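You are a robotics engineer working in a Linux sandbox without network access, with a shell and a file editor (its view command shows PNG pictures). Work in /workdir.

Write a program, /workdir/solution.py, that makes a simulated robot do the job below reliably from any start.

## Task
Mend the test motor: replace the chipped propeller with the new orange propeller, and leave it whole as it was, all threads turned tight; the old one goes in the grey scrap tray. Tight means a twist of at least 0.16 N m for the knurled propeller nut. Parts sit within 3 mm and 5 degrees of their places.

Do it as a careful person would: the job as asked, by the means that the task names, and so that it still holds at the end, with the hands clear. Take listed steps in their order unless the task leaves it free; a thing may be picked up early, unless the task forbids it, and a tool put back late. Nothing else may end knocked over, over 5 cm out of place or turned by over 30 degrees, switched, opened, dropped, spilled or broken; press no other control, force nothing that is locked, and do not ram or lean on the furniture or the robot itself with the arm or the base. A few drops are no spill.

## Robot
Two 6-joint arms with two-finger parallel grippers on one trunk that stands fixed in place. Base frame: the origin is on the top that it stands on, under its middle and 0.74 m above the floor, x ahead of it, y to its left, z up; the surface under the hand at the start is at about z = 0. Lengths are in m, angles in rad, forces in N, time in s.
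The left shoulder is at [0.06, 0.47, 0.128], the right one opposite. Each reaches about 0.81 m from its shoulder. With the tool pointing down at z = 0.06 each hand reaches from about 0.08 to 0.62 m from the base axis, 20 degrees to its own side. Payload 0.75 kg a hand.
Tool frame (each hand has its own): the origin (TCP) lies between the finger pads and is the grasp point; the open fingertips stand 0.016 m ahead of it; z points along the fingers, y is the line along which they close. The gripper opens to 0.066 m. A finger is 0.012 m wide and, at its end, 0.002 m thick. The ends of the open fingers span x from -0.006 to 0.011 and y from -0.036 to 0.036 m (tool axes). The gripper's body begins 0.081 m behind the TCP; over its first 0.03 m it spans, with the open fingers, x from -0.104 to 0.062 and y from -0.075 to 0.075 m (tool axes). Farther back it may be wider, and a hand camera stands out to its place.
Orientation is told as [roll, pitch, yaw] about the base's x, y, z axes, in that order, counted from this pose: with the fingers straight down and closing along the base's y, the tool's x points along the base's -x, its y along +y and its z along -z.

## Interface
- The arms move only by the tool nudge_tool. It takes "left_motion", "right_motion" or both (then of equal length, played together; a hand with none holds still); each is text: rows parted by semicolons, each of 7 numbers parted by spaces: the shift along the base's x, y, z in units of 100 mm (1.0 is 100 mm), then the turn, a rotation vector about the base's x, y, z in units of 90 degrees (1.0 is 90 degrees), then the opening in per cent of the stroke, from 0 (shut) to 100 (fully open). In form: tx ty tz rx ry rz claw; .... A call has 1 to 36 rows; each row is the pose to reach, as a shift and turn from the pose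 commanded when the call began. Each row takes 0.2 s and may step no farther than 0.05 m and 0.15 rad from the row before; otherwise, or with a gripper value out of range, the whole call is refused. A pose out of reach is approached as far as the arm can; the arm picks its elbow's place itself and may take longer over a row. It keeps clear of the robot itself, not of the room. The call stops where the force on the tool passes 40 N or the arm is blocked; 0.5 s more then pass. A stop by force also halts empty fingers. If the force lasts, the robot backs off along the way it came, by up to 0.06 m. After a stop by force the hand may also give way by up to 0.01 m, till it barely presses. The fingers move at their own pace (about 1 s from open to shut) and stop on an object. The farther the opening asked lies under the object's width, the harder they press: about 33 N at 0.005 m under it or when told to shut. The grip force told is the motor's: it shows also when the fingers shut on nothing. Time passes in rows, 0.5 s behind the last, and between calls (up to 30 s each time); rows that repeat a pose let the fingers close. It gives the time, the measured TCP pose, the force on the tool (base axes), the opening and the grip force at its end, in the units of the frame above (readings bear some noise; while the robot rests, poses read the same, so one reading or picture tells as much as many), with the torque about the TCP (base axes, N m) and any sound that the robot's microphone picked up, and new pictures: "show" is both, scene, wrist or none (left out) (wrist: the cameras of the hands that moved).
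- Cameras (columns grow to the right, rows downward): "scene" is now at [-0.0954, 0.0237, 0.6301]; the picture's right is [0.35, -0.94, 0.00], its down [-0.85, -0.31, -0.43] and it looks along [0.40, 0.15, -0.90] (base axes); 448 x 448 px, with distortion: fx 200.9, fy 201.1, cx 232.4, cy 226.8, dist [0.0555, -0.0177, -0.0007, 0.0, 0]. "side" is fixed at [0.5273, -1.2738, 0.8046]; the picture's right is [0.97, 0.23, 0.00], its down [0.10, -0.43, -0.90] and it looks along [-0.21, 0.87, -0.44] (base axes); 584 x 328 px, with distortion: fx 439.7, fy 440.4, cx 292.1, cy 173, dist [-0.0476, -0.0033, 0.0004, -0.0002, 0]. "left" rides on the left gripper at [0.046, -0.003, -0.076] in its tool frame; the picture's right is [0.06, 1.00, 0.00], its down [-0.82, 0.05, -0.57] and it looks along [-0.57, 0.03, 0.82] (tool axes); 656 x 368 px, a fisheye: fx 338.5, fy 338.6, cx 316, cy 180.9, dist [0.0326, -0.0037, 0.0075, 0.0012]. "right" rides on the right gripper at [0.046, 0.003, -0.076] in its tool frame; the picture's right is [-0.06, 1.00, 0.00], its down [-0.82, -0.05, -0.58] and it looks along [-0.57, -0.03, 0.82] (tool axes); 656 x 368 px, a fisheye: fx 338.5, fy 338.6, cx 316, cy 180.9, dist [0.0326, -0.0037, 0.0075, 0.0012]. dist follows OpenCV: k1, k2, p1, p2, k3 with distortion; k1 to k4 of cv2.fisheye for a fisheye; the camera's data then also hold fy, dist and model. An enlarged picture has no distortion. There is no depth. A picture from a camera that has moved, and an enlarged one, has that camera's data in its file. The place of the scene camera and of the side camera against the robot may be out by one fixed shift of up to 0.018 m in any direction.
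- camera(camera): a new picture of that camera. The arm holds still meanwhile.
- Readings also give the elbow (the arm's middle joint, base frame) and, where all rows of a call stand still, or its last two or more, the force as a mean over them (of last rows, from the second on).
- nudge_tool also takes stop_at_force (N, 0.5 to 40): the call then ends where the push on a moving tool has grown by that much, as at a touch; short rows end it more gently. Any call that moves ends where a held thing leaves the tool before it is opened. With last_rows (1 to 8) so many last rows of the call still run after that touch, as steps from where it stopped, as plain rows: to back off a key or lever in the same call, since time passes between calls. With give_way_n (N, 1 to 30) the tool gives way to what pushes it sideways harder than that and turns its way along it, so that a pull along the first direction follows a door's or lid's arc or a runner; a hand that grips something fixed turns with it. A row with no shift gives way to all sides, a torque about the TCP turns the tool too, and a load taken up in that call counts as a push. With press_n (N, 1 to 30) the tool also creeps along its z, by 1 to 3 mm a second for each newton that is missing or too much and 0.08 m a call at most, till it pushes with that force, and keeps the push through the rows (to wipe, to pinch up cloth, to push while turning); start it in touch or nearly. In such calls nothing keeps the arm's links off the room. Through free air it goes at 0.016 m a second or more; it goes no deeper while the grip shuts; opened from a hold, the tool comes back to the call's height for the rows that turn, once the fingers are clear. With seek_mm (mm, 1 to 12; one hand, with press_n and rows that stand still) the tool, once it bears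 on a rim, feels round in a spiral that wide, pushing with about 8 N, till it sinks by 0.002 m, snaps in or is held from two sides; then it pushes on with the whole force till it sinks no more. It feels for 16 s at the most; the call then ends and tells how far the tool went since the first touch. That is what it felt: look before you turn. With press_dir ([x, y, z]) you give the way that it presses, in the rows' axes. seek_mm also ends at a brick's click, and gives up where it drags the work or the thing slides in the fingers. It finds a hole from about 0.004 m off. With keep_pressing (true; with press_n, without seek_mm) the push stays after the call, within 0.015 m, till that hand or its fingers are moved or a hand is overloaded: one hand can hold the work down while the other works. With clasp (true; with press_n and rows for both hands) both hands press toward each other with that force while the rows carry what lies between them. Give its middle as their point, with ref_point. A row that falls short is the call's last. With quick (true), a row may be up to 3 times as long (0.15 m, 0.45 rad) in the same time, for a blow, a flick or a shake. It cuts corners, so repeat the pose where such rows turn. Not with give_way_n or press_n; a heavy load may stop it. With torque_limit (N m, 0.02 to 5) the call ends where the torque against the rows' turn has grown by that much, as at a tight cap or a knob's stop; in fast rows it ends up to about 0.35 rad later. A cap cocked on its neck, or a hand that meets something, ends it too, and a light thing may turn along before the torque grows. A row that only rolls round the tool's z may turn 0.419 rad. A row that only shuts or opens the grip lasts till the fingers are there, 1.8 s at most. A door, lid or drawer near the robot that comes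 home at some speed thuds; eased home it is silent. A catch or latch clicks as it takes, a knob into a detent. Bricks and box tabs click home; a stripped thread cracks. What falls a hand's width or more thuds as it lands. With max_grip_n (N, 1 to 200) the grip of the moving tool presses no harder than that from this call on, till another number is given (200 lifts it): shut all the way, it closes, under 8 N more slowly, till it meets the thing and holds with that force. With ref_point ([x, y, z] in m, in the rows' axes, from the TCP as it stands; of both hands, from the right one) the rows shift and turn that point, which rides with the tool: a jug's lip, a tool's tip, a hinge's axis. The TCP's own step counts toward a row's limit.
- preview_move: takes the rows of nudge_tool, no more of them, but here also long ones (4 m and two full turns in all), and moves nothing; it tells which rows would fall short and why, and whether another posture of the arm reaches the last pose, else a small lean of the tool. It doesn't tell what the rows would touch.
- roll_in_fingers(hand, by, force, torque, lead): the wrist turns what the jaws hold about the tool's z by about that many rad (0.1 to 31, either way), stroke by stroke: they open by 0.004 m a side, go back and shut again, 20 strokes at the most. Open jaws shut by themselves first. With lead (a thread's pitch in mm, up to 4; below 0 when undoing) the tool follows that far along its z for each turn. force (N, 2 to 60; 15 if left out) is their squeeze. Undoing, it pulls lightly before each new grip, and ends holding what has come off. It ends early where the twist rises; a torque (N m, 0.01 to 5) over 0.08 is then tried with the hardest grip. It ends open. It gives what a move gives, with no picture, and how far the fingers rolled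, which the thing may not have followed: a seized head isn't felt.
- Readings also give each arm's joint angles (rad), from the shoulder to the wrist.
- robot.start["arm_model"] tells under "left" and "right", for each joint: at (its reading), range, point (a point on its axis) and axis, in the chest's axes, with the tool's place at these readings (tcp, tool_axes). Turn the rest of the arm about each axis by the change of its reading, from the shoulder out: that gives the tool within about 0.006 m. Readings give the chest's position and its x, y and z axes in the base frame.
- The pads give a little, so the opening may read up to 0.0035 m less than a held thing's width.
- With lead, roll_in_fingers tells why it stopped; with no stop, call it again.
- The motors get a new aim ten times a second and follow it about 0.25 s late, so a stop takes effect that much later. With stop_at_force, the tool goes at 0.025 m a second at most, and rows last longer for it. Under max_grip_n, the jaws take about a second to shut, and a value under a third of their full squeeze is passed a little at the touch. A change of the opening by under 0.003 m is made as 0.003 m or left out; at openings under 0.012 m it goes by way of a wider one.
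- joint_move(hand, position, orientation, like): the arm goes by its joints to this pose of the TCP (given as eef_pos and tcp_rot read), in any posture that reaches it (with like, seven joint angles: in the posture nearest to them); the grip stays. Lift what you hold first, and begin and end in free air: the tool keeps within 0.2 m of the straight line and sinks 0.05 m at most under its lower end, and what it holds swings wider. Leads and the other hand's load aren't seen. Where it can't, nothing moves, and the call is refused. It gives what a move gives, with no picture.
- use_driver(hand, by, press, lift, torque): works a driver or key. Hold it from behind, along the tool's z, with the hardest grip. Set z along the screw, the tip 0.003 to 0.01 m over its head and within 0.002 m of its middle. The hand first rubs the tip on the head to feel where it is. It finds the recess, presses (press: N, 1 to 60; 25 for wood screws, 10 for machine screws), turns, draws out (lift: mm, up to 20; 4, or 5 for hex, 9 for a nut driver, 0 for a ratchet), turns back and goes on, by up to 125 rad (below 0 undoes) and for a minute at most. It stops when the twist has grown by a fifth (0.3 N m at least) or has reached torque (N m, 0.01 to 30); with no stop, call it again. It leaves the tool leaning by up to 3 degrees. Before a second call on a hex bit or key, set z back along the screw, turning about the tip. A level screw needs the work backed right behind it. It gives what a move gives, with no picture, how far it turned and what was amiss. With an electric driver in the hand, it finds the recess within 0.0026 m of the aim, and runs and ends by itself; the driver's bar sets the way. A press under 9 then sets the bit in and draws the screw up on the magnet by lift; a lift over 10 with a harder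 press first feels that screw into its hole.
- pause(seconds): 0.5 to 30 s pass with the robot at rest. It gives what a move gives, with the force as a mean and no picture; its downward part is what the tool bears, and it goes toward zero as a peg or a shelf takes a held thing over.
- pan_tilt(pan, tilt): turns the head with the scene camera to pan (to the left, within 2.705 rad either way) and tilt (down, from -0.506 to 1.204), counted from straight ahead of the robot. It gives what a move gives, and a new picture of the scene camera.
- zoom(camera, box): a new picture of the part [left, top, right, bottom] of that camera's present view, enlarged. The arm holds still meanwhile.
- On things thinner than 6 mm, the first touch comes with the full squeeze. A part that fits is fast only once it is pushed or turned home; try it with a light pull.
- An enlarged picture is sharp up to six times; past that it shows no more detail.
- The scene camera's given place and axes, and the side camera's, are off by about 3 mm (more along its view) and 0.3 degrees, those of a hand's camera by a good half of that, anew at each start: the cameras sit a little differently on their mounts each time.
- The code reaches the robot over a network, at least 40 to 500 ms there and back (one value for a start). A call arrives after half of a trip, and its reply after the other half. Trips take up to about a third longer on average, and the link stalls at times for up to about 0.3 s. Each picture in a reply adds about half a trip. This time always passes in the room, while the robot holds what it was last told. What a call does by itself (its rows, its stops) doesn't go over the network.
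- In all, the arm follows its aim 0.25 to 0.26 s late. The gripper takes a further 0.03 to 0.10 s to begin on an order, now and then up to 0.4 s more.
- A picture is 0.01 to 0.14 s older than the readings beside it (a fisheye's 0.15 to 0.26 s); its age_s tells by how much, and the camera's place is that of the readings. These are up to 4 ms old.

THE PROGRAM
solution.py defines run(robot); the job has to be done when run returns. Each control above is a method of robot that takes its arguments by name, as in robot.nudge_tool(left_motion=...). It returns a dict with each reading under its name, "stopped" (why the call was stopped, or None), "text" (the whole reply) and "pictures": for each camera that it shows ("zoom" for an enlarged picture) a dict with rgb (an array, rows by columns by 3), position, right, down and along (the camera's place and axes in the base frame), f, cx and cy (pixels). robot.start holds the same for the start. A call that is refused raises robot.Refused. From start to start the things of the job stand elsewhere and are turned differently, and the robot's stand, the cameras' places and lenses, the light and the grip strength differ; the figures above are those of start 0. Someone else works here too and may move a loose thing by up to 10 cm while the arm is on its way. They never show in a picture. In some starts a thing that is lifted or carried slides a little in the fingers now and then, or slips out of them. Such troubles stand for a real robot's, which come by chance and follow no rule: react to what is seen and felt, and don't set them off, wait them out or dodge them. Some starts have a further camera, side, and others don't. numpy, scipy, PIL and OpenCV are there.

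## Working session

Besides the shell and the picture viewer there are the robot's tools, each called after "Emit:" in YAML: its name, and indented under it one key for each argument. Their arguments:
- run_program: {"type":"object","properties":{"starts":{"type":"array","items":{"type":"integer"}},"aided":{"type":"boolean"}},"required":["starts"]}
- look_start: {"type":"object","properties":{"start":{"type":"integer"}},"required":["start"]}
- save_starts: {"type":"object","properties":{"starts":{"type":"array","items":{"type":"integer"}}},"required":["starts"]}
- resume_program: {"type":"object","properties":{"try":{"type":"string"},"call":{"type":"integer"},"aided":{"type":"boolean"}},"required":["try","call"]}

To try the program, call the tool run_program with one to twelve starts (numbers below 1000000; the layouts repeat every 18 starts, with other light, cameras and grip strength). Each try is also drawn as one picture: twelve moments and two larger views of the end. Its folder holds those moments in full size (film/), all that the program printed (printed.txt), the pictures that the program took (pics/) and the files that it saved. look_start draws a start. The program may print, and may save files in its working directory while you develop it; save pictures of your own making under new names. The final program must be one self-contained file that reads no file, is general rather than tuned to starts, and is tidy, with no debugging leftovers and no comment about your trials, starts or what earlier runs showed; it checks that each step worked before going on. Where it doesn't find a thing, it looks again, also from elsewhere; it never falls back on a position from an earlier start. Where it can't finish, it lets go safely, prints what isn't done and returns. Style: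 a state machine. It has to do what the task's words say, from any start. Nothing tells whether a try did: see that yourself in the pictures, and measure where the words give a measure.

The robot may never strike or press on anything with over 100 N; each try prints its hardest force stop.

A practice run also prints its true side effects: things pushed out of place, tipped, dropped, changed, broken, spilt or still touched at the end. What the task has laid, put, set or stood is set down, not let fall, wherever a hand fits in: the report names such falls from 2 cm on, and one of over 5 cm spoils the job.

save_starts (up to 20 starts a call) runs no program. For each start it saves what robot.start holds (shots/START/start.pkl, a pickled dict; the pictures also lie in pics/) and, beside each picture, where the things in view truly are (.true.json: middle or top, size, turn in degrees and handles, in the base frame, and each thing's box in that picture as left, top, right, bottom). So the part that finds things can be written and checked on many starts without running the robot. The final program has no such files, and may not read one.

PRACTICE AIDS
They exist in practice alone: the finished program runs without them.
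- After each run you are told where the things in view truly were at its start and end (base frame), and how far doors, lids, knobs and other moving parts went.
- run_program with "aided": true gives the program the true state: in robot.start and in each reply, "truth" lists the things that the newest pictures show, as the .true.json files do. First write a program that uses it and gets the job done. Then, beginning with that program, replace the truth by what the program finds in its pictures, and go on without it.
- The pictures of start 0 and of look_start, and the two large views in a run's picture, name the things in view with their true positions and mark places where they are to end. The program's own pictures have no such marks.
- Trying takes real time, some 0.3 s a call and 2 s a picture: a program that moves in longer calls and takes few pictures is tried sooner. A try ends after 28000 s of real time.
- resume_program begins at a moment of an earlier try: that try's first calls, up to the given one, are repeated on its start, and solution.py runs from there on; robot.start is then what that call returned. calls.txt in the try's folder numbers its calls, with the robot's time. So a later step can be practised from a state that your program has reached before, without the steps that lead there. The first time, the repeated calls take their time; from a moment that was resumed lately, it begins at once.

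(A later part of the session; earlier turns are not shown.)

View /workdir/runs/085_start2003/film.png

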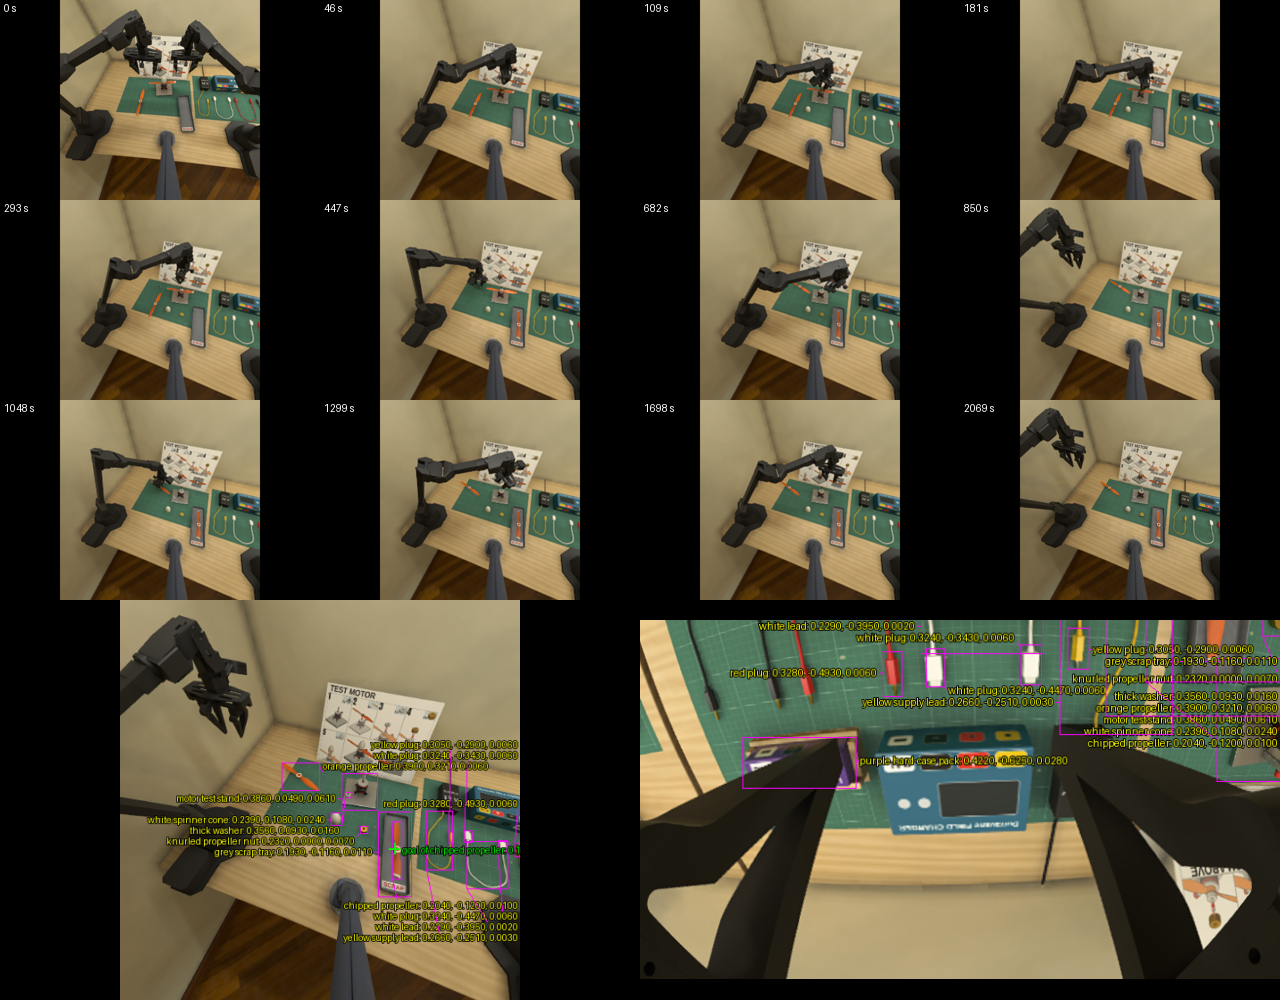

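```bash
cd /workdir/dev; sed -n 1125,1620p final_v5.py
```

```text
        return (self.height - 0.004, self.width + 0.004) if self.tilt else (self.width - 0.004, self.width + 0.002)

    @property
    def box(self):
        return 0.116 if self.has_blades else self.width / 2, self.width / 2, 0, self.tallness

    def find(self, view, guess, span, slack=0.0, cell=0.00025):
        """The middle of its top near a guess, and how well it fits."""
        if not self.rings:
            return find_spinner(view, guess, span, slack)
        return find_ring(view, self.rings, guess, span, slack, cell)

    def recognise(self, view, guess, span, slack):
        """How well it fits near a guess, in shape and colour."""
        top, score = self.find(view, guess, span, slack)
        return score * self.tint_fit(view, top)

    def tint_fit(self, view, point):
        if not self.tint:
            return 1.0
        radius, least, most = self.tint
        tint = tint_round(view, point, radius)
        return 1.0 if np.all((least < tint) & (tint < most)) else 0.65

    def lie(self, view, guess, span, slack=0.0, cell=0.00025, enough=0.72):
        """The part as it seems to lie near a place on the floor, and how well that fits."""
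        top, score = self.find(view, guess + self.height * UP, span, slack, cell)
        seen = replace(self, place=top - self.height * UP, tilt=0.0)
        if score < enough and self.is_ring:
            place, yaw, tilt, fit = find_tipped(view, self.shape, guess, span, slack, cell)
            fit *= self.tint_fit(view, place + middle_height(self.shape, tilt) * UP)
            if fit > score and tilt > 0.3:
                seen, score = replace(self, place=place, yaw=yaw, tilt=tilt), 1.1 * fit
        is_hub = self.is_ring and blade_direction(view, seen.place + self.height / 2 * UP)[1] > 0.7
        return seen, 0.0 if is_hub else score


class State(Enum):
    SURVEY = auto()
    UNSCREW = auto()
    TAKE_OFF = auto()
    SET_ASIDE = auto()
    SCRAP = auto()
    PICK_UP = auto()
    LAY_FLAT = auto()
    TURN_OVER = auto()
    PUT_ON = auto()
    SCREW_ON = auto()
    SNAP_ON = auto()
    SEARCH = auto()
    INSPECT = auto()
    DONE = auto()


class Job:
    """The state machine.  Each state's method notes what it achieved; the next state follows from that."""

    def __init__(self, robot):
        self.robot, self.arm = robot, Arm(robot, "left")
        self.eyes = Eyes(robot, self.arm)
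        self.old = Part("chipped propeller", 0.012, 0.025, 0.077, (0.0074, 0.0111), ORANGE, 20)
        self.new = Part("new propeller", 0.012, 0.025, 0.077, (0.0074, 0.0111), ORANGE, 20)
        self.washer = Part("washer", 0.008, 0.023, 0.089, (0.0043, 0.0105), STEEL, 20)
        self.nut = Part("nut", 0.014, 0.026, 0.097, (0.0043, 0.012), BRASS, FULL_GRIP)
        self.spinner = Part("spinner", 0.048, 0.039, 0.091, (), (), 15)
        self.on_motor = [self.old, self.washer, self.nut, self.spinner]
        self.wanted = [self.new, self.washer, self.nut, self.spinner]
        self.nut_state, self.nut_rise, self.turns_undone = "tight", 0.0, 0.0
        self.stand = self.home = self.blade_yaw = self.lock_sides = self.stance = self.plan = self.tray = None
        self.held = self.hold = self.hold_pitch = self.hold_skew = self.lost = None
        self.surveyed = self.scrapped = self.inspected = False
        self.snapped = True
        self.awkward = self.crooked = self.dropped = self.tip_missed = False
        self.visits = Counter()
        self.troubles = Trouble, robot.Refused, ValueError, cv2.error

    # ---- the machine

    def next_step(self):
        if not self.surveyed:
            return State.SURVEY, None
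        if self.lost:
            return State.SEARCH, self.lost
        hemmed = [part for part in self.lying_about(self.held)
                  if self.under_blades(part.place, self.blade_yaw) or self.on_plate(part.place)]
        stripping = hemmed or self.crooked or any(part is self.old or part.upside_down for part in self.on_motor)
        if self.held is self.old:
            return State.SCRAP, self.old
        if self.held and self.held.tilt:
            return State.LAY_FLAT, self.held
        if self.held and self.held.upside_down:
            return State.TURN_OVER, self.held
        if self.held:
            due = not stripping and not self.awkward and self.held is self.wanted[len(self.on_motor)]
            return (State.PUT_ON if due else State.SET_ASIDE), self.held
        if stripping and self.on_motor:
            top = self.on_motor[-1]
            return (State.UNSCREW if top is self.nut and self.nut_state != "free" else State.TAKE_OFF), top
        if hemmed:
            return State.PICK_UP, hemmed[0]
        if not self.scrapped:
            return State.PICK_UP, self.old
        if self.nut in self.on_motor and self.nut_state != "tight":
            return State.SCREW_ON, self.nut
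        if self.on_motor != self.wanted:
            return State.PICK_UP, self.wanted[len(self.on_motor)]
        if not self.snapped:
            return State.SNAP_ON, self.spinner
        return (State.DONE if self.inspected else State.INSPECT), None

    def work(self):
        while True:
            state, part = self.next_step()
            if state is State.DONE:
                print("The motor is mended.")
                return
            self.visits[state, part] += 1
            if self.visits[state, part] > PATIENCE:
                return self.give_up()
            try:
                getattr(self, state.name.lower())(part)
            except self.troubles as trouble:
                print(f"{state.name}{f' ({part.name})' if part else ''}: {trouble}")
                self.recover()

    def recover(self):
        """Get clear after a trouble, and note whether what was held is still there."""
        arm = self.arm
        for _ in range(2):
            try:
                arm.come_to_rest()
                if self.held and not self.holds(self.held):
                    self.lost, self.held, self.dropped = self.held, None, True
                    self.lost.place, self.lost.tilt = at(arm.place + arm.axes @ self.hold, 0), 0.0
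                    arm.least_width = -1.0
                if not self.held and arm.opening == 0:
                    if arm.width < 0.003:
                        self.rise()
                    arm.grip(max(arm.width + 0.012, 0.04))
                self.rise()
                return
            except self.troubles as trouble:
                print(f"While getting clear: {trouble}")

    def give_up(self):
        try:
            if self.held:
                self.set_aside(self.held)
            self.rest()
        except self.troubles as trouble:
            print(f"While getting clear: {trouble}")
        checks = {f"the {part.name} is not on the motor": part in self.on_motor for part in self.wanted}
        checks["the chipped propeller is not in the tray"] = self.scrapped
        checks["the propeller is not straight"] = not self.crooked
        checks["the nut is not tight"] = self.nut_state == "tight"
        checks["the spinner has not snapped home"] = self.snapped
        undone = [fault for fault, passed in checks.items() if not passed]
        print("Not done: " + "; ".join(undone or ["the last check failed"]) + ".")

    # ---- getting about

    def rise(self, height=TRAVEL_HEIGHT):
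        arm = self.arm
        if arm.place[2] < height - 0.01:
            place = at(arm.place, height)
            arm.go(place, arm.reaching(place, yaw_of(arm.axes), pitch_of(arm.axes)), pace=0.015)

    def travel(self, place, yaw, pitch=0.0, about=None):
        """Up, across and down to a pose."""
        arm = self.arm
        self.rise()
        over = at(place, max(place[2], TRAVEL_HEIGHT))
        arm.go(over, arm.reaching(over, yaw, pitch, about))
        if place[2] < TRAVEL_HEIGHT:
            arm.go(place, arm.reaching(place, yaw, pitch, about))

    def hover(self, part, yaw, pitch, short=0.0):
        """Stand off from a part that lies about, the fingers pointing at it or somewhat short of it."""
        arm, place = self.arm, standing_off(part.place, tool_axes(yaw, pitch)) - short * heading(yaw)
        if apart(arm.place, place) < 0.06 and abs(nearest(yaw_of(arm.axes) - yaw)) < 0.25 and arm.place[2] > 0.13:
            return arm.go(place, arm.reaching(place, yaw, pitch))
        self.travel(place, yaw, pitch)

    def back_away(self):
        """Draw the hand back along its fingers, and up."""
        arm = self.arm
        place = arm.place - 0.1 * arm.axes[:, 2]
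        if arm.can_take(place, arm.axes):
            arm.go(place, arm.axes, pace=0.015)
        self.rise()

    def rest(self):
        self.travel(REST + at(self.arm.place_error, 0), 0.0)

    def mat_in_view(self, place, yaw):
        """The share of free mat in what the hand's camera would show from over a place."""
        ahead, aside = np.meshgrid(np.linspace(-0.02, 0.2, 12), np.linspace(-0.14, 0.14, 15))
        points = at(place, 0) + ahead[..., None] * heading(yaw) + aside[..., None] * heading(yaw + math.pi / 2)
        cells = (points[..., 1::-1] - [self.plan.y[0, 0], self.plan.x[0, 0]]) / self.plan.cell
        return float(np.mean(sample(self.plan.room, cells) > 0))

    def lying_about(self, but):
        return [part for part in (self.old, *self.wanted) if part.place is not None and part is not but]

    def obstacles(self, part):
        """The place, yaw and size of boxes round all that is in the way to a part."""
        middle, along = at(self.tray[0], 0), self.tray[1]
        rims = [(middle + TRAY_HALVES[k % 2] * heading(along + k * math.pi / 2), along + k * math.pi / 2,
                 (0.002, TRAY_HALVES[1 - k % 2], 0, TRAY_RIM)) for k in range(4)]
        boxes = MOTOR_BOXES + [PLATE_BOX] * (not self.on_plate(part.place))
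        motor = [(self.stand, self.blade_yaw, box) for box in boxes]
        motor += [(self.stand, self.blade_yaw + turn, FEET_BOX) for turn in (-math.pi / 4, math.pi / 4)]
        motor += [(self.stand + 0.04 * heading(side), side, LOCK_BOX) for side in self.lock_sides]
        motor += [(self.stand, propeller.yaw, BLADES_BOX) for propeller in self.on_motor[:1]]
        loose = [(other.place, other.yaw, other.box) for other in self.lying_about(part)]
        return rims + motor + loose + [(self.eyes.head_shift, 0.0, TRUNK_BOX)]

    def before_leaflet(self, points):
        """How far points stay short of the leaflet, which leans back from about the mat's far edge."""
        return float(np.min(self.eyes.mat[1, 0] + 0.6 * points[..., 2] - points[..., 0]))

    def hindrance(self, part, axes):
        """How much the way to a part is hindered: for the arm, for its camera's sight, and by the leaning leaflet."""
        place, off, obstacles = pinching(part.place, axes), standing_off(part.place, axes), self.obstacles(part)
        fingers, body = (np.vstack([place + (points - back * UP) @ axes.T for back in (0, 0.025, 0.05, 0.08, 0.17)])
                         for points in hand_points(part.width))
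        hand = np.vstack([fingers, body])
        stops = place, off, off - SHORT * heading(yaw_of(axes))
        left = max(hand[:, 1].max(), *(self.arm.elbow_side(at(stop, TRAVEL_HEIGHT), axes) for stop in stops))
        wall = self.eyes.mat[1, 1] + WALL_BEYOND_MAT
        gap = min(wall - left, body[:, 2].min(), *(box_gap(hand, *box) for box in obstacles))
        tips = [part.place + side * (part.width / 2 + 0.011) * axes[:, 1] for side in (-1, 1)]
        leaflet = self.before_leaflet(hand)
        if gap < -0.004 or leaflet < 0 or self.in_tray(tips[0]) != self.in_tray(tips[1]):
            return math.inf
        ray = np.linspace(part.place, off + axes @ self.eyes.mount, 25)[4:14]
        sight = min(box_gap(ray, *box) for box in obstacles)
        shortfalls = -gap, 0.006 - gap, 0.02 - gap, 0.012 - sight, 0.05 - leaflet
        return float(np.maximum(shortfalls, 0) @ [1000, 150, 20, 60, 40])

    def reaches(self, place, axes):
        """Whether the hand can stand off from a place ahead on the table, and go down to it, with these axes."""
        arm, off = self.arm, standing_off(place, axes)
        return (arm.wrist(off, axes)[0] > 0 and FOLDED < arm.stretch(off, axes) < STRETCH + 0.05
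                and arm.can_take(pinching(place, axes), axes))

    def approach(self, part, skew, pitch, leans=(0.0,)):
        """The yaw and pitch at a part on the table: within reach, the hand clear of everything, the mat in view."""
        ways = []
        for yaw in part.yaw + skew + np.linspace(0, 2 * math.pi, 2 if part.has_blades else 32, endpoint=False):
            appeal = self.mat_in_view(part.place, yaw) - sum(2 * math.cos(yaw - balked) ** 2 for balked in part.balked)
            appeal -= min(abs(math.sin(2 * (yaw - part.yaw))), 0.5) + abs(math.sin(yaw - part.yaw)) if part.tilt else 0
            for lean in leans:
                cost = self.hindrance(part, tool_axes(yaw, pitch + lean)) + 0.5 * (lean != 0) + abs(lean)
                ways.append((cost - appeal, yaw, pitch + lean))
        for cost, yaw, pitch in sorted(ways):
            if cost < math.inf and self.reaches(part.place, tool_axes(yaw, pitch)):
                return yaw, pitch
        raise Trouble("the hand cannot get at that place")

    def way_to(self, part):
        """The yaw and pitch at which to pick a part up, if possible as it is to be held over the motor."""
        skew = nearest(self.stance[0] - self.blade_yaw, 0, math.pi) * part.has_blades
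        return self.approach(part, skew, self.stance[1], LEANS)

    def crowding(self, part):
        """The loose part that keeps the hand from getting at this one, if there is any."""
        def gap(other, points=part.place[None]):
            return box_gap(points, other.place, other.yaw, other.box)

        near = [other for other in self.lying_about(part) if gap(other) < 0.06 and not self.in_tray(other.place)]
        if near:
            with suppress(Trouble):
                axes = tool_axes(*self.way_to(part))
                fingers = pinching(part.place, axes) + hand_points(part.width)[0] @ axes.T
                near = [other for other in near if gap(other, fingers) < 0.003 + 0.005 * len(part.balked)]
        return min(near, key=gap, default=None)

    def choose_stance(self):
        """The yaw and pitch at which parts go on and off the motor: across the blades, in reach, the mat in view."""
        arm, high, stances = self.arm, at(self.stand, 0.15), []
        for skew in np.linspace(-MOST_SKEW, MOST_SKEW, 19):
            for yaw in (self.blade_yaw + skew, self.blade_yaw + skew + math.pi):
                pitches = [p for p in np.arange(0, -0.5, -0.01) if arm.stretch(high, tool_axes(yaw, p)) < STRETCH]
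                if pitches and abs(arm.roll_for(high, yaw)) < STROKE_END:
                    stances.append((self.mat_in_view(high, yaw) + 3 * pitches[0] - 0.5 * abs(skew), yaw, pitches[0]))
        if not stances:
            raise Trouble("the motor is out of reach")
        self.stance = max(stances)[1:]

    def free_spot(self, part):
        """A place on the mat, and a yaw, at which a part can be set down and picked up again."""
        plan, room = self.plan, self.plan.room
        for other in self.lying_about(part):
            for along in np.linspace(-0.11, 0.11, 9) if other.has_blades else [0]:
                room = np.minimum(room, plan.distance(other.place + along * heading(other.yaw)) - 0.02)
        from_stand, from_shoulder = plan.distance(self.stand), plan.distance(self.arm.shoulder + self.arm.place_error)
        shortfalls = (0.055 - room, 0.16 - from_stand, 0.28 - from_shoulder, from_shoulder - 0.5,
                      plan.x - self.eyes.mat[1, 0] + 0.07)
        merit = -sum(np.maximum(each, 0) for each in shortfalls) - 0.03 * from_stand + 0.03 * np.minimum(room, 0.08)
        reach = np.linspace(0, 0.11 * part.has_blades, 12)
        spots = [(*plan.best(merit - mean_over(room < 0.02, plan.cell, blade_points(yaw, reach))), yaw)
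                 for yaw in np.arange(0, math.pi, 0.4)]
        return max(spots, key=lambda spot: spot[1])[::2]

    def tipping_spot(self, part):
        """A place on the mat, and a yaw, at which the hand has room to tip a part over."""
        def turns(yaw):
            return tool_axes(yaw, TIP_FORTH), tool_axes(yaw + math.pi, TIP_BACK), tool_axes(yaw)

        plan, ways, part.place = self.plan, [], None
        free = (plan.room > 0.02) & (plan.distance(self.arm.shoulder) > 0.22)
        for x, y, room in np.dstack([plan.x, plan.y, plan.room])[::9, ::9][free[::9, ::9]]:
            laid = replace(part, place=at([x, y], 0))
            for yaw in np.arange(0, 2 * math.pi, math.pi / 8):
                cost = 0.0
                for axes in turns(yaw):
                    cost += 2 * self.hindrance(laid, axes) if cost < math.inf else 0
                ways.append((cost - self.mat_in_view(laid.place, yaw) - 20 * min(room, 0.05), x, y, yaw))
        for cost, *place, yaw in sorted(ways):
            if cost < math.inf and all(self.reaches(at(place, 0), axes) for axes in turns(yaw)):
                return at(place, 0), yaw
        raise Trouble("there is no room to turn it over")

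    # ---- seeing the work

    def see_shaft(self, span=0.008):
        """Bring the shaft's place up to date, from its tip or from the spinner; gives the picture.

        If that fails, the stand is sought anew; if it fails again, something hides the tip and the stand's place holds.
        """
        if self.spinner in self.on_motor:
            view = self.eyes.look()
            top, score = self.spinner.find(view, self.top_on_motor(self.spinner), span)
            found = score > 0.55
        else:
            view = self.eyes.close_up(at(self.stand, SHAFT_TIP - 0.004))
            top, score = find_ring(view, [TIP_RADIUS], at(self.stand, SHAFT_TIP), span, cell=0.00015)
            found = score > (0.6 if apart(top, self.stand) < 0.0025 else 0.78)
        if found:
            self.stand, self.tip_missed = at(top, 0), False
        elif not self.tip_missed:
            self.surveyed, self.tip_missed = False, True
            raise Trouble("the motor does not show where it was")
        return view

    def see_blades(self, view):
        """Note how the propeller on the motor is turned, and whether a new one lies as the stand has it."""
        place, yaw, share = find_plate(view, self.stand, 0.002, self.blade_yaw)
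        if share > 0.3 and apart(place, self.stand) < 0.003:
            self.blade_yaw = yaw
        blades, orange = blade_direction(view, at(self.stand, BLADE_HEIGHT))
        self.on_motor[0].yaw = blades = blades if orange > 0.3 else self.blade_yaw
        self.crooked = self.new in self.on_motor and abs(nearest(blades - self.blade_yaw, 0, math.pi)) > BLADES_TRUE
        if self.crooked:
            print("The new propeller is not straight, so it has to come off again.")

    def on_plate(self, place):
        return box_gap(at(place, 0.001)[None], self.stand, self.blade_yaw, PLATE_BOX) < 0

    def under_blades(self, place, yaw):
        return box_gap(at(place, 0)[None], self.stand, yaw, UNDER_BLADES) < 0

    def in_tray(self, place):
        return self.tray is not None and box_gap(at(place, 0)[None], *self.tray, (*TRAY_HALVES, -1, 1)) < 0

    def on_floor(self, place):
        """A place brought down onto the table, the stand's plate or the tray's floor."""
        return at(place, PLATE_TOP if self.on_plate(place) else TRAY_FLOOR * self.in_tray(place))

    def sight(self, part):
        """Hover over a part that lies about and note how it lies; gives the way to it, if it shows."""
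        self.open_for(part)
        yaw, pitch = self.way_to(part)
        self.hover(part, yaw, pitch, SHORT)
        view = self.eyes.look()
        seen, score = part.lie(view, part.place, 0.025, cell=0.0004)
        if part.is_ring and score < 0.8:
            seen, score = part.lie(self.eyes.close_up(part.place + part.height * UP, 0.04), part.place, 0.025)
        if score < 0.72:
            part.balked += (yaw,) * (self.lost is part)
            return None
        middle = view.along_ray(seen.place + seen.tallness / 2 * UP, self.on_floor(seen.place)[2] + seen.tallness / 2)
        part.place, part.tilt = middle - seen.tallness / 2 * UP, seen.tilt
        part.yaw = blade_direction(view, middle)[0] if part.has_blades else seen.yaw
        way = self.way_to(part)
        self.hover(part, *way)
        return way

    def mount(self, part):
        """Look whether a part lies on the shaft, on top of the others; if so, note it."""
        if part is self.nut:
            self.nut_state, self.nut_rise = "free", NUT_RUN
        self.open_for(part)
        self.over_motor(0.165, *self.stance)
        view = self.eyes.look()
        close = self.eyes.close_up(self.top_on_motor(part))
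        fit, *fit_without = (each.recognise(close if each.rings else view, self.top_on_motor(each), 0.006, 0.002)
                             for each in [part] + self.on_motor[-1:])
        mounted = fit >= max(fit_without, default=0.6)
        if mounted:
            self.on_motor.append(part)
            part.place, part.tilt, self.lost = None, 0.0, None
        if self.on_motor:
            self.see_blades(view)
        return mounted

    def holds(self, part):
        return part.grip_widths[0] < self.arm.width < part.grip_widths[1]

    def check_hold(self):
        """Note how the held part sits in the fingers; gives whether it sits well."""
        arm, part, view = self.arm, self.held, self.eyes.look()
        if not self.holds(part):
            raise Trouble("it is no longer in the fingers")
        guess = arm.place + arm.axes @ self.hold
        close = self.eyes.close_up(guess) if part.rings else view
        top, score = part.find(close, guess, 0.008, 0.004)
        if score < 0.45:
            return False
        if part.has_blades:
            self.hold_skew = nearest(yaw_of(arm.axes) - blade_direction(view, top - 0.006 * UP)[0], 0, math.pi)
        self.hold = arm.axes.T @ (top - arm.place)
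        return not part.rings or abs(ring_tilt(close, part.rings, top, -arm.axes[:, 1])[1]) < 0.075

    def tool_for(self, underside, axes):
        """Where the tool is when the middle of the held part's underside is at a place."""
        return underside + UP * self.held.height - axes @ self.hold

    def top_on_motor(self, part):
        return at(self.stand, part.seat + part.height + self.nut_rise * (part is self.nut))

    # ---- handling

    def open_for(self, part):
        if self.arm.width < part.width + 0.018:
            self.arm.grip(part.width + 0.022)

    def grasp(self, part, top, axes, yaw):
        """Come down round a part from just over it and close the fingers."""
        arm = self.arm
        place = pinching(top - UP * part.height, axes)
        arm.settle(at(place, arm.place[2]), axes, within=0.0012, height=0.004)
        if not arm.slide(place + 0.002 * UP, axes, step=0.008):
            if arm.place[2] - place[2] > 0.005 * bool(part.tilt):
                raise Trouble("the fingers met something")
            place = at(place, arm.place[2] + 0.001)
        arm.settle(place, axes, within=0.0008)
        arm.grip(0, part.squeeze)
        if not self.holds(part):
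            raise Trouble(f"the fingers closed to {arm.width * 1000:.0f} mm")
        self.held, self.hold, self.hold_pitch = part, arm.axes.T @ (top - arm.place) * [1, 0, 1], pitch_of(arm.axes)
        self.hold_skew, part.place, part.balked = nearest(yaw_of(arm.axes) - yaw, 0, math.pi), None, ()
        self.awkward, arm.least_width = abs(self.hold_pitch - self.stance[1]) > 0.1, part.grip_widths[0]

    def grasp_tipped(self, part, middle, axes):
        """Take a ring that leans or stands on its rim, and note the pitch at which it would be level."""
        self.grasp(part, middle + 0.007 * axes[:, 2] + part.height * UP, axes, part.yaw)
        level = self.hold_pitch + math.copysign(part.tilt, math.cos(yaw_of(axes) - part.yaw))
        self.hold_pitch = float(np.clip(nearest(level, (TIP_BACK + TIP_FORTH) / 2, math.pi), TIP_BACK, TIP_FORTH))

    def release(self, spread=0.016):
        if not self.holds(self.held):
            raise Trouble("it is no longer in the fingers")
        part, self.held = self.held, None
        self.arm.grip(part.width + spread)

    def lift(self, part, yaw, pitch):
        """Take up a part over which the hand hovers, after a close look at it."""
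        axes = tool_axes(yaw, pitch)
        self.arm.go(part.place + UP * (part.tallness + 0.014) - axes @ PINCH, axes, pace=0.015)
        view = self.eyes.look()
        close = self.eyes.close_up(part.place + part.height * UP) if part.rings else view
        seen, score = part.lie(close, part.place, 0.008, 0.0 if self.eyes.fixed else 0.004, enough=0.65)
        if score < 0.65:
            self.lost = part
            self.back_away()
            raise Trouble("it is not where it was")
        part.yaw, part.tilt, top = seen.yaw, seen.tilt, seen.place + part.height * UP
        if part.tilt:
            self.grasp_tipped(part, seen.place + part.tallness / 2 * UP, axes)
        else:
            if part.is_ring and self.visits[State.TURN_OVER, part] < 4:
                part.upside_down = countersink(close, top, part.rings[0]) > 9
            self.grasp(part, top, axes, part.yaw)
        self.back_away()

    def lay_down(self, part):
        """Set the held part down at the place meant for it; if that fails, the place counts as taken."""
        arm, spot = self.arm, part.place
        try:
            yaw, pitch = self.approach(part, self.hold_skew * part.has_blades, self.hold_pitch)
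            axes = tool_axes(yaw, pitch)
            self.travel(self.tool_for(at(spot, 0.075), axes), yaw, pitch)
            self.eyes.look()
            arm.go(self.tool_for(at(spot, 0.025), axes), axes, pace=0.015)
```

```bash
cd /workdir; sed -n 1620,2035p dev/final_v5.py
```

```text
            arm.go(self.tool_for(at(spot, 0.025), axes), axes, pace=0.015)
            self.check_hold()
            arm.slide(self.tool_for(at(spot, 0.006), axes), axes, step=0.008)
            arm.slide(self.tool_for(at(spot, 0.0005), axes), axes)
            if arm.place[2] > self.tool_for(at(spot, 0.0065), axes)[2]:
                raise Trouble("something is in the way")
        except Trouble:
            self.plan.room = np.minimum(self.plan.room, self.plan.distance(spot) + 0.015)
            raise
        part.place = at(arm.place + arm.axes @ self.hold, 0)
        self.release()
        self.rise()

    def swing(self, tips, yaw, pitch):
        """Bring the fingertips to a place and pitch the hand about them."""
        start = pitch_of(self.arm.axes)
        for between in np.linspace(start, pitch, 1 + round(abs(pitch - start) / 0.12)):
            axes = tool_axes(yaw, between)
            self.arm.go(tips - axes @ PINCH, axes, pace=0.015)

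    def tip_down(self, part, spot, yaw, pitch):
        """Pitch the hand, lower the ring that it holds till it touches the mat, and ease the fingers off it."""
        axes, radius = tool_axes(yaw, pitch), part.width / 2
        self.swing(at(spot, radius + 0.012), yaw, pitch)
        self.arm.slide(at(spot, radius - 0.007) - axes @ PINCH, axes, step=0.002)
        self.release(0.012)
        part.place, part.tilt = spot, 0.0

    def over_motor(self, height, yaw, pitch, aside=np.zeros(3)):
        """Hover with the fingertips, or what they hold, over the shaft."""
        arm = self.arm
        place = at(self.stand, height) + aside - tool_axes(yaw, pitch) @ (self.hold if self.held else PINCH) * [1, 1, 0]
        if apart(arm.place, place) > 0.02 or abs(arm.joints[ROLL] - arm.roll_for(place, yaw)) > 0.5:
            self.travel(at(place, max(height, TRAVEL_HEIGHT)), yaw, pitch)
        arm.settle(place, arm.reaching(place, yaw, pitch, limit=STRETCH + 0.008), within=0.003, height=0.005)

    # ---- the states

    def survey(self, _):
        """Clear the view, then find the stand and the mat."""
        arm, eyes = self.arm, self.eyes
        self.park_other_arm()
        if not self.held:
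            arm.grip(FULL_GAP)
        self.rest()
        tries = (self.visits[State.SURVEY, None] - 1) % 4
        eyes.turn_head(0.33 + 0.15 * math.sin(2 * tries), 1.0 - 0.05 * tries)
        eyes.gains.clear()
        view = eyes.overview()
        stand, yaw, _ = find_plate(view, BENCH, 0.26)
        eyes.find_mat(view, stand)
        eyes.register_head(view)
        stand, yaw, share = find_plate(view, stand, 0.04)
        blades, orange = blade_direction(view, at(stand, BLADE_HEIGHT)) if self.stance is None else (self.blade_yaw, 1)
        if share < 0.3 or orange < 0.4:
            raise Trouble("the motor does not show")
        self.stand, self.blade_yaw = at(stand, 0), nearest(yaw, blades, math.pi / 2)
        self.plan = eyes.find_mat(view, self.stand)
        arm.place_error = at(eyes.head_shift, 0)
        self.choose_stance()
        over = at(self.stand, 0.23) if self.held else at(self.stand, 0.2) - 0.03 * heading(self.stance[0])
        self.travel(over + 0.008 * tries * (UP - heading(self.stance[0])), *self.stance)
        near = eyes.look()
        place, yaw, share = find_plate(near, self.stand, 0.08)
        if not eyes.fixed or share < 0.3:
            raise Trouble("the hand's camera does not show the stand on its mat")
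        eyes.correct_head(view, at(place - self.stand, 0), np.eye(3))
        self.stand, self.blade_yaw = at(place, 0), nearest(yaw, self.blade_yaw, math.pi / 2)
        self.plan, self.lock_sides = eyes.find_mat(view, self.stand), find_lock(near, self.stand, self.blade_yaw)
        self.choose_stance()
        if self.tray is None:
            self.old.yaw = self.blade_yaw
            self.see_propeller(self.new, view)
            self.see_tray(view, at([0.28, 0.0], TRAY_RIM), 0.3)
        self.surveyed, self.home = True, None

    def park_other_arm(self):
        other = Arm(self.robot, "right")
        other.come_to_rest()
        if other.place[1] > OTHER_REST[1] + 0.07:
            shift = OTHER_REST - other.place
            if other.send([(shift * k / 16, np.zeros(3), 100) for k in range(1, 17)]):
                raise Trouble("the right arm could not get out of the way")

    def see_tray(self, view, guess, span):
        place, yaw, share = find_rectangle(view, guess, span, TRAY_HALVES, np.arange(0, math.pi, 0.04), 0.002)
        if share < 0.4:
            raise Trouble("the tray does not show")
        self.tray = place, yaw

    def see_propeller(self, part, view):
        for guess in propeller_candidates(view, at(BENCH, part.height / 2), 0.32):
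            top, score = find_ring(view, part.rings, at(guess, part.height), 0.02, cell=0.0007)
            if score > 0.6:
                part.place, part.yaw = at(top, 0), blade_direction(view, at(top, part.height / 2))[0]
                return
        raise Trouble(f"the {part.name} does not show")

    def take_off(self, part):
        arm, (yaw, pitch) = self.arm, self.stance
        self.open_for(part)
        self.over_motor(0.165 if part is self.spinner else 0.15, yaw, pitch)
        blades, _ = blade_direction(self.eyes.look(), at(self.stand, BLADE_HEIGHT))
        skew = nearest(yaw - blades, 0, math.pi)
        if part.has_blades and abs(skew) > MOST_SKEW + 0.1:
            yaw += math.copysign(MOST_SKEW, skew) - skew
            self.over_motor(0.15, yaw, pitch)
            self.eyes.look()
        self.see_shaft()
        top = self.top_on_motor(part)
        self.grasp(part, top, tool_axes(yaw, pitch), blades)
        self.on_motor.remove(part)
        self.crooked, self.snapped, arm.heard = self.crooked and not part.has_blades, False, ""
        axes = tool_axes(yaw, self.hold_pitch)
        if not arm.slide(self.tool_for(at(self.stand, SHAFT_TIP + 0.006), axes), axes, step=0.006):
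            arm.slide(self.tool_for(top - UP * part.height, axes), axes)
            self.release()
            self.on_motor.append(part)
            if part is self.nut:
                self.nut_state = "loose"
            raise Trouble("it does not come off")

    def set_aside(self, part):
        part.place, part.yaw = self.free_spot(part)
        self.lay_down(part)

    def pick_up(self, part):
        part = self.crowding(part) or part
        way = self.sight(part)
        if way is None:
            self.lost = part
            raise Trouble("it is not where it was")
        try:
            self.lift(part, *way)
        except Trouble:
            part.balked += way[:1] * (part is not self.lost and part is not self.held)
            raise

    def lay_flat(self, part):
        spot, yaw = self.tipping_spot(part)
        yaw += math.pi * (self.hold_pitch < 0)
        self.travel(at(spot, 0.06), yaw, self.hold_pitch)
        self.eyes.look()
        self.tip_down(part, spot, yaw, self.hold_pitch)
        self.back_away()

    def turn_over(self, part):
        """Tip a ring onto its rim, take it anew from above, and tip it on to its other face."""
        spot, yaw = self.tipping_spot(part)
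        part.place, radius = spot, part.width / 2
        self.lay_down(part)
        self.hover(part, yaw + math.pi, TIP_BACK)
        self.eyes.look()
        self.lift(part, yaw + math.pi, TIP_BACK)
        self.travel(at(spot, 0.06), yaw, TIP_FORTH)
        self.tip_down(part, spot, yaw, TIP_FORTH)
        self.swing(at(spot, radius + 0.004), yaw, 0.0)
        self.eyes.look()
        part.yaw, part.tilt, part.upside_down = yaw, math.pi / 2, False
        self.grasp_tipped(part, at(spot, radius), tool_axes(yaw))
        self.tip_down(part, spot, yaw, TIP_FORTH)
        self.back_away()

    def put_on(self, part):
        arm, (yaw, pitch) = self.arm, self.stance
        aside = heading(nearest(yaw + math.pi / 2, bearing(arm.shoulder - self.stand), math.pi))
        self.over_motor(TRAVEL_HEIGHT, yaw, self.hold_pitch, 0.015 * heading(yaw) + 0.045 * aside)
        self.check_hold()
        self.see_shaft()
        if not any(self.thread(part, attempt) for attempt in range(3)):
            self.awkward = True
            raise Trouble("it does not go onto the shaft")
        self.release()
        part.place, self.lost = self.stand, part
        if not self.mount(part):
            raise Trouble("it does not show on the shaft")

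    def thread(self, part, attempt):
        """Lower the held part over the shaft to its seat; gives whether it got there, else draws it off again."""
        arm, yaw = self.arm, self.stance[0]
        seat = part.seat + (NUT_RUN if part is self.nut else 0.001 if part is self.spinner else 0)
        self.over_motor(self.tool_for(UP * (SHAFT_TIP + 0.01), arm.axes)[2], yaw, self.hold_pitch)
        if not self.check_hold():
            return False
        if part.has_blades:
            yaw = nearest(self.blade_yaw + self.hold_skew, yaw, math.pi)
        axes = tool_axes(yaw, self.hold_pitch)
        aim = self.stand + 0.0006 * math.sqrt(attempt) * heading(2.4 * attempt + self.visits[State.PUT_ON, part])
        arm.settle(self.tool_for(at(aim, SHAFT_TIP + 0.004), axes), axes, within=0.0004, height=0.002)
        if arm.slide(self.tool_for(at(aim, SHAFT_TIP - 0.005), axes), axes, step=0.0025):
            arm.slide(self.tool_for(at(aim, seat), axes), axes, step=0.004)
        if arm.place[2] < self.tool_for(at(aim, seat + 0.004), axes)[2]:
            return True
        arm.slide(self.tool_for(at(aim, SHAFT_TIP + 0.008), axes), axes, step=0.006)
        return False

    def snap_on(self, spinner):
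        """Press the spinner home with the fingertips on its dome."""
        arm, axes = self.arm, tool_axes(*self.stance)
        if "snap" not in arm.heard:
            self.over_motor(0.165, *self.stance)
            self.see_shaft()
            arm.grip(0.016, FULL_GRIP)
            place = self.top_on_motor(spinner) - 0.002 * UP - axes @ PINCH
            arm.settle(at(place, arm.place[2]), axes, within=0.0008, height=0.004)
            arm.slide(place - 0.003 * UP, axes)
            arm.press(34, until="snap")
            self.open_for(spinner)
            self.rise()
        self.snapped = "snap" in arm.heard
        if not self.snapped:
            raise Trouble("it does not snap home")

    def straddle_nut(self, roll):
        """Set the open fingers round the nut, and note how high it stands.

        A stroke draws the stand toward the fingers' turning axis, so that is set a little toward where it first stood.
        """
        arm, nut = self.arm, self.nut
        yaw = roll + bearing(self.stand - arm.place_error - arm.shoulder)
        if arm.place[2] > 0.135 or abs(arm.joints[ROLL] - roll) > 0.3:
            self.open_for(nut)
            self.over_motor(0.15, yaw, 0.0)
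            self.eyes.look()
            self.see_shaft()
            place = at(self.stand, TURNING_HEIGHT + self.nut_rise / 2 + 0.002)
            if not arm.slide(place, arm.reaching(place, yaw, limit=TURNING_STRETCH), step=0.008):
                raise Trouble("the fingers met something")
        self.eyes.look()
        heights = nut.seat + nut.height + np.arange(-0.001, NUT_RUN + 0.002, 0.0005)
        height, score = ring_on_shaft(self.see_shaft(0.003), nut.rings, self.stand, heights)
        if score > 0.5:
            self.nut_rise = float(np.clip(height - nut.seat - nut.height, 0, NUT_RUN))
        self.home = self.stand if self.home is None else self.home
        homeward = np.clip(0.7 * (self.home - self.stand), -0.001, 0.001)
        place = at(self.stand + homeward, TURNING_HEIGHT + self.nut_rise / 2)
        arm.settle(place, arm.reaching(place, yaw, limit=TURNING_STRETCH), within=0.0008, height=0.0015, tries=14)

    def grip_nut(self, force):
        self.arm.grip(0, force)
        if not self.holds(self.nut) or apart(self.arm.place, self.stand) > 0.004:
            raise Trouble("the fingers missed the nut")
        self.nut_state = "loose"

    def let_go_of_nut(self):
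        if not self.holds(self.nut):
            raise Trouble("the fingers have slipped off the nut")
        self.arm.grip(self.nut.width + 0.01)

    def stroke(self, start, force, **options):
        """Turn the nut through the wrist's range and swing the open fingers back; gives whether it was stopped."""
        arm = self.arm
        self.grip_nut(force)
        stopped = arm.roll(-start, **options)
        rise = (arm.joints[ROLL] - start) / (2 * math.pi) * THREAD_PITCH
        self.nut_rise = float(np.clip(self.nut_rise + rise, 0, NUT_RUN))
        self.let_go_of_nut()
        arm.roll(start)
        return stopped

    def unscrew(self, nut):
        for _ in range(14):
            self.straddle_nut(-STROKE_END)
            risen = self.nut_rise > NUT_RUN - 0.0015
            if self.stroke(-STROKE_END, FULL_GRIP if self.nut_rise < 0.0015 else 15):
                raise Trouble("the turn was stopped")
            self.turns_undone += STROKE_END / math.pi
            if risen and self.turns_undone > NUT_RUN / THREAD_PITCH + 0.5:
                self.nut_state = "free"
                return
        raise Trouble("the nut does not rise")

    def screw_on(self, nut):
        self.turns_undone = 0.0
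        for _ in range(14):
            self.straddle_nut(STROKE_END)
            if self.nut_state == "free" and self.nut_rise < 0.002:
                nut.upside_down = True
                raise Trouble("it has not caught the thread")
            stopped = self.stroke(STROKE_END, 15, pace=0.2 if self.nut_rise < 0.0025 else 0.41, torque_limit=0.09)
            if stopped and self.nut_rise < 0.002 and self.tighten():
                self.nut_state = "tight"
                self.over_motor(0.165, *self.stance)
                return self.see_blades(self.eyes.look())
        raise Trouble("the nut does not come tight")

    def tighten(self):
        """Turn the seated nut in small steps till it takes the twist; gives whether it did."""
        arm, idle, twists = self.arm, [], []
        self.straddle_nut(STROKE_END)
        for _ in range(4):
            arm.roll(arm.aim[ROLL] - 0.05)
            idle.append(arm.twist)
        self.grip_nut(FULL_GRIP)
        for _ in range(24):
            arm.roll(arm.aim[ROLL] - 0.05)
            twists.append(arm.twist - np.mean(idle[1:]))
            if len(twists) > 1 and min(twists[-2:]) > TIGHT_AIM:
                break
        self.let_go_of_nut()
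        return np.mean(sorted(twists)[-2:]) > TIGHT

    def scrap(self, part):
        arm, eyes = self.arm, self.eyes
        self.rise()
        before = eyes.overview(self.tray[0], 0.26)
        self.see_tray(before, self.tray[0], 0.12)
        middle, along = self.tray
        yaw = nearest(along, 0, math.pi) + self.hold_skew
        spot = middle + 0.004 * heading(nearest(along + math.pi / 2, bearing(middle - arm.shoulder), math.pi))
        self.travel(at(spot, 0.1), yaw, self.hold_pitch, along)
        self.check_hold()
        yaw = nearest(along, 0, math.pi) + self.hold_skew
        axes = arm.reaching(at(spot, 0.065), yaw, self.hold_pitch, along)
        arm.settle(self.tool_for(at(spot, 0.04), axes), axes, within=0.003, height=0.005)
        eyes.look()
        near_end = middle + 0.11 * heading(nearest(along, bearing(before.place - middle), math.pi))
        if likeness(before, eyes.overview(middle, 0.26), near_end, 0.045) < 0.5:
            raise Trouble("the tray has moved")
        lean = np.linalg.norm(turn_of(axes @ tool_axes(yaw, self.hold_pitch).T))
        arm.slide(self.tool_for(at(spot, TRAY_FLOOR + 0.001 + 0.012 * lean), axes), axes, step=0.006)
        self.release(0.008)
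        part.place, part.yaw, self.lost = self.on_floor(spot), along, part
        arm.go(arm.place - 0.04 * axes[:, 2], axes, pace=0.01)
        top, score = part.find(eyes.look(), part.place + part.height * UP, 0.022, cell=0.0004)
        self.rise()
        if score < 0.6 or not self.in_tray(top):
            raise Trouble("it does not show in the tray")
        part.place, self.lost, self.scrapped = self.on_floor(top), None, True

    def views_round(self, near, radius, start):
        """Pictures from the head of the places on a circle that lie ahead and about within reach."""
        for turn in start + np.linspace(0, 2 * math.pi, max(1, round(radius / 0.035)), endpoint=False):
            middle = near + radius * heading(turn)
            if not radius or middle[0] > -0.05 and apart(middle, self.arm.shoulder) < 0.72:
                self.rest()
                yield self.eyes.overview(middle, 0.15), middle

    def lookouts(self, near, start):
        """Pictures of a place and its surroundings, of what the motor hides, then farther off; each with its middle."""
        for radius in (0, 0.22):
            yield from self.views_round(near, radius, start)
        for middle in (near, self.stand)[:1 + (apart(near, self.stand) > 0.08)]:
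            for yaw in start + np.arange(3) * 2 * math.pi / 3:
                place = at(np.clip(middle[:2], [0.3, -1], self.eyes.mat[1] + [-0.05, 0.02]), 0.22) - 0.04 * heading(yaw)
                if abs(self.arm.roll_for(place, yaw)) < STROKE_END:
                    self.travel(place, yaw)
                    yield self.eyes.look(), middle
        yield from self.views_round(near, 0.42, start)

    def likely_places(self, part, view, middle):
        """Where a picture seems to show a part, the likeliest first."""
        found, hubs = [], [other.place for other in self.lying_about(part) if other.has_blades]
        for step in np.mgrid[-2:3, -2:3].reshape(2, -1).T:
            guess = self.on_floor(middle + at(0.055 * step, 0))
            if view.shows(view.project(guess)) and self.before_leaflet(guess) > -0.02:
                seen, score = part.lie(view, guess, 0.04, cell=0.0007)
                score *= 1.0 if seen.tilt else part.tint_fit(view, seen.place + part.height * UP)
                is_print = self.before_leaflet(seen.place) < 0.005
                if score > 0.6 and not is_print and all(apart(seen.place, hub) > 0.02 for hub in hubs):
                    found.append((score, *self.on_floor(seen.place)))
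        return [np.array(entry[1:]) for entry in sorted(found, reverse=True)]

    def take_stock(self, but):
        """Bring up to date where the things are that a falling part may have knocked."""
        self.rest()
        self.see_tray(self.eyes.overview(self.tray[0], 0.26), self.tray[0], 0.12)
        for part in self.lying_about(but):
            view = self.eyes.overview(part.place, 0.15)
            seen, score = part.lie(view, part.place, 0.04, cell=0.0007)
            if score > 0.7:
                part.place = self.on_floor(seen.place)
                part.yaw = blade_direction(view, part.place + part.height / 2 * UP)[0] if part.has_blades else seen.yaw

    def search(self, part):
        near, tried, visit = part.place, [], self.visits[State.SEARCH, part]
        dropped, self.dropped = self.dropped, False
        if (dropped or visit > 1 or apart(near, self.stand) < 0.06) and self.mount(part):
            return
        if dropped:
            self.take_stock(part)
        for view, middle in self.lookouts(near, 0.7 * visit):
            for place in self.likely_places(part, view, middle)[:4]:
                if all(apart(place, other) > 0.006 for other in tried) and apart(place, self.stand) > 0.03:
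                    tried.append(place)
                    if self.confirm(part, place):
                        self.lost, self.scrapped = None, self.in_tray(part.place) if part is self.old else self.scrapped
                        return
        part.place = near
        raise Trouble("it cannot be found")

    def confirm(self, part, place):
        """Take a closer look at a part's likely place, unless that has to wait till something is out of the way."""
        part.place = place
        if self.on_motor and any(self.under_blades(place, yaw) for yaw in (self.blade_yaw, self.on_motor[0].yaw)):
            return True
        try:
            return self.sight(part) is not None
        except Trouble as trouble:
            print(f"While looking for the {part.name}: {trouble}")
            return self.crowding(part) is not None or bool(self.on_motor) and self.on_plate(part.place)

    def inspect(self, _):
        self.over_motor(0.17, *self.stance)
        self.see_blades(self.see_shaft())
        self.rest()
        old = self.old
        top, score = old.find(self.eyes.overview(old.place, 0.14), old.place + old.height * UP, 0.03, cell=0.0006)
        if (score < 0.55 or not self.in_tray(top)) and self.visits[State.INSPECT, None] == 1:
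            self.lost = old
            raise Trouble("the chipped propeller does not show in the tray")
        self.inspected = not self.crooked


def run(robot):
    Job(robot).work()
```

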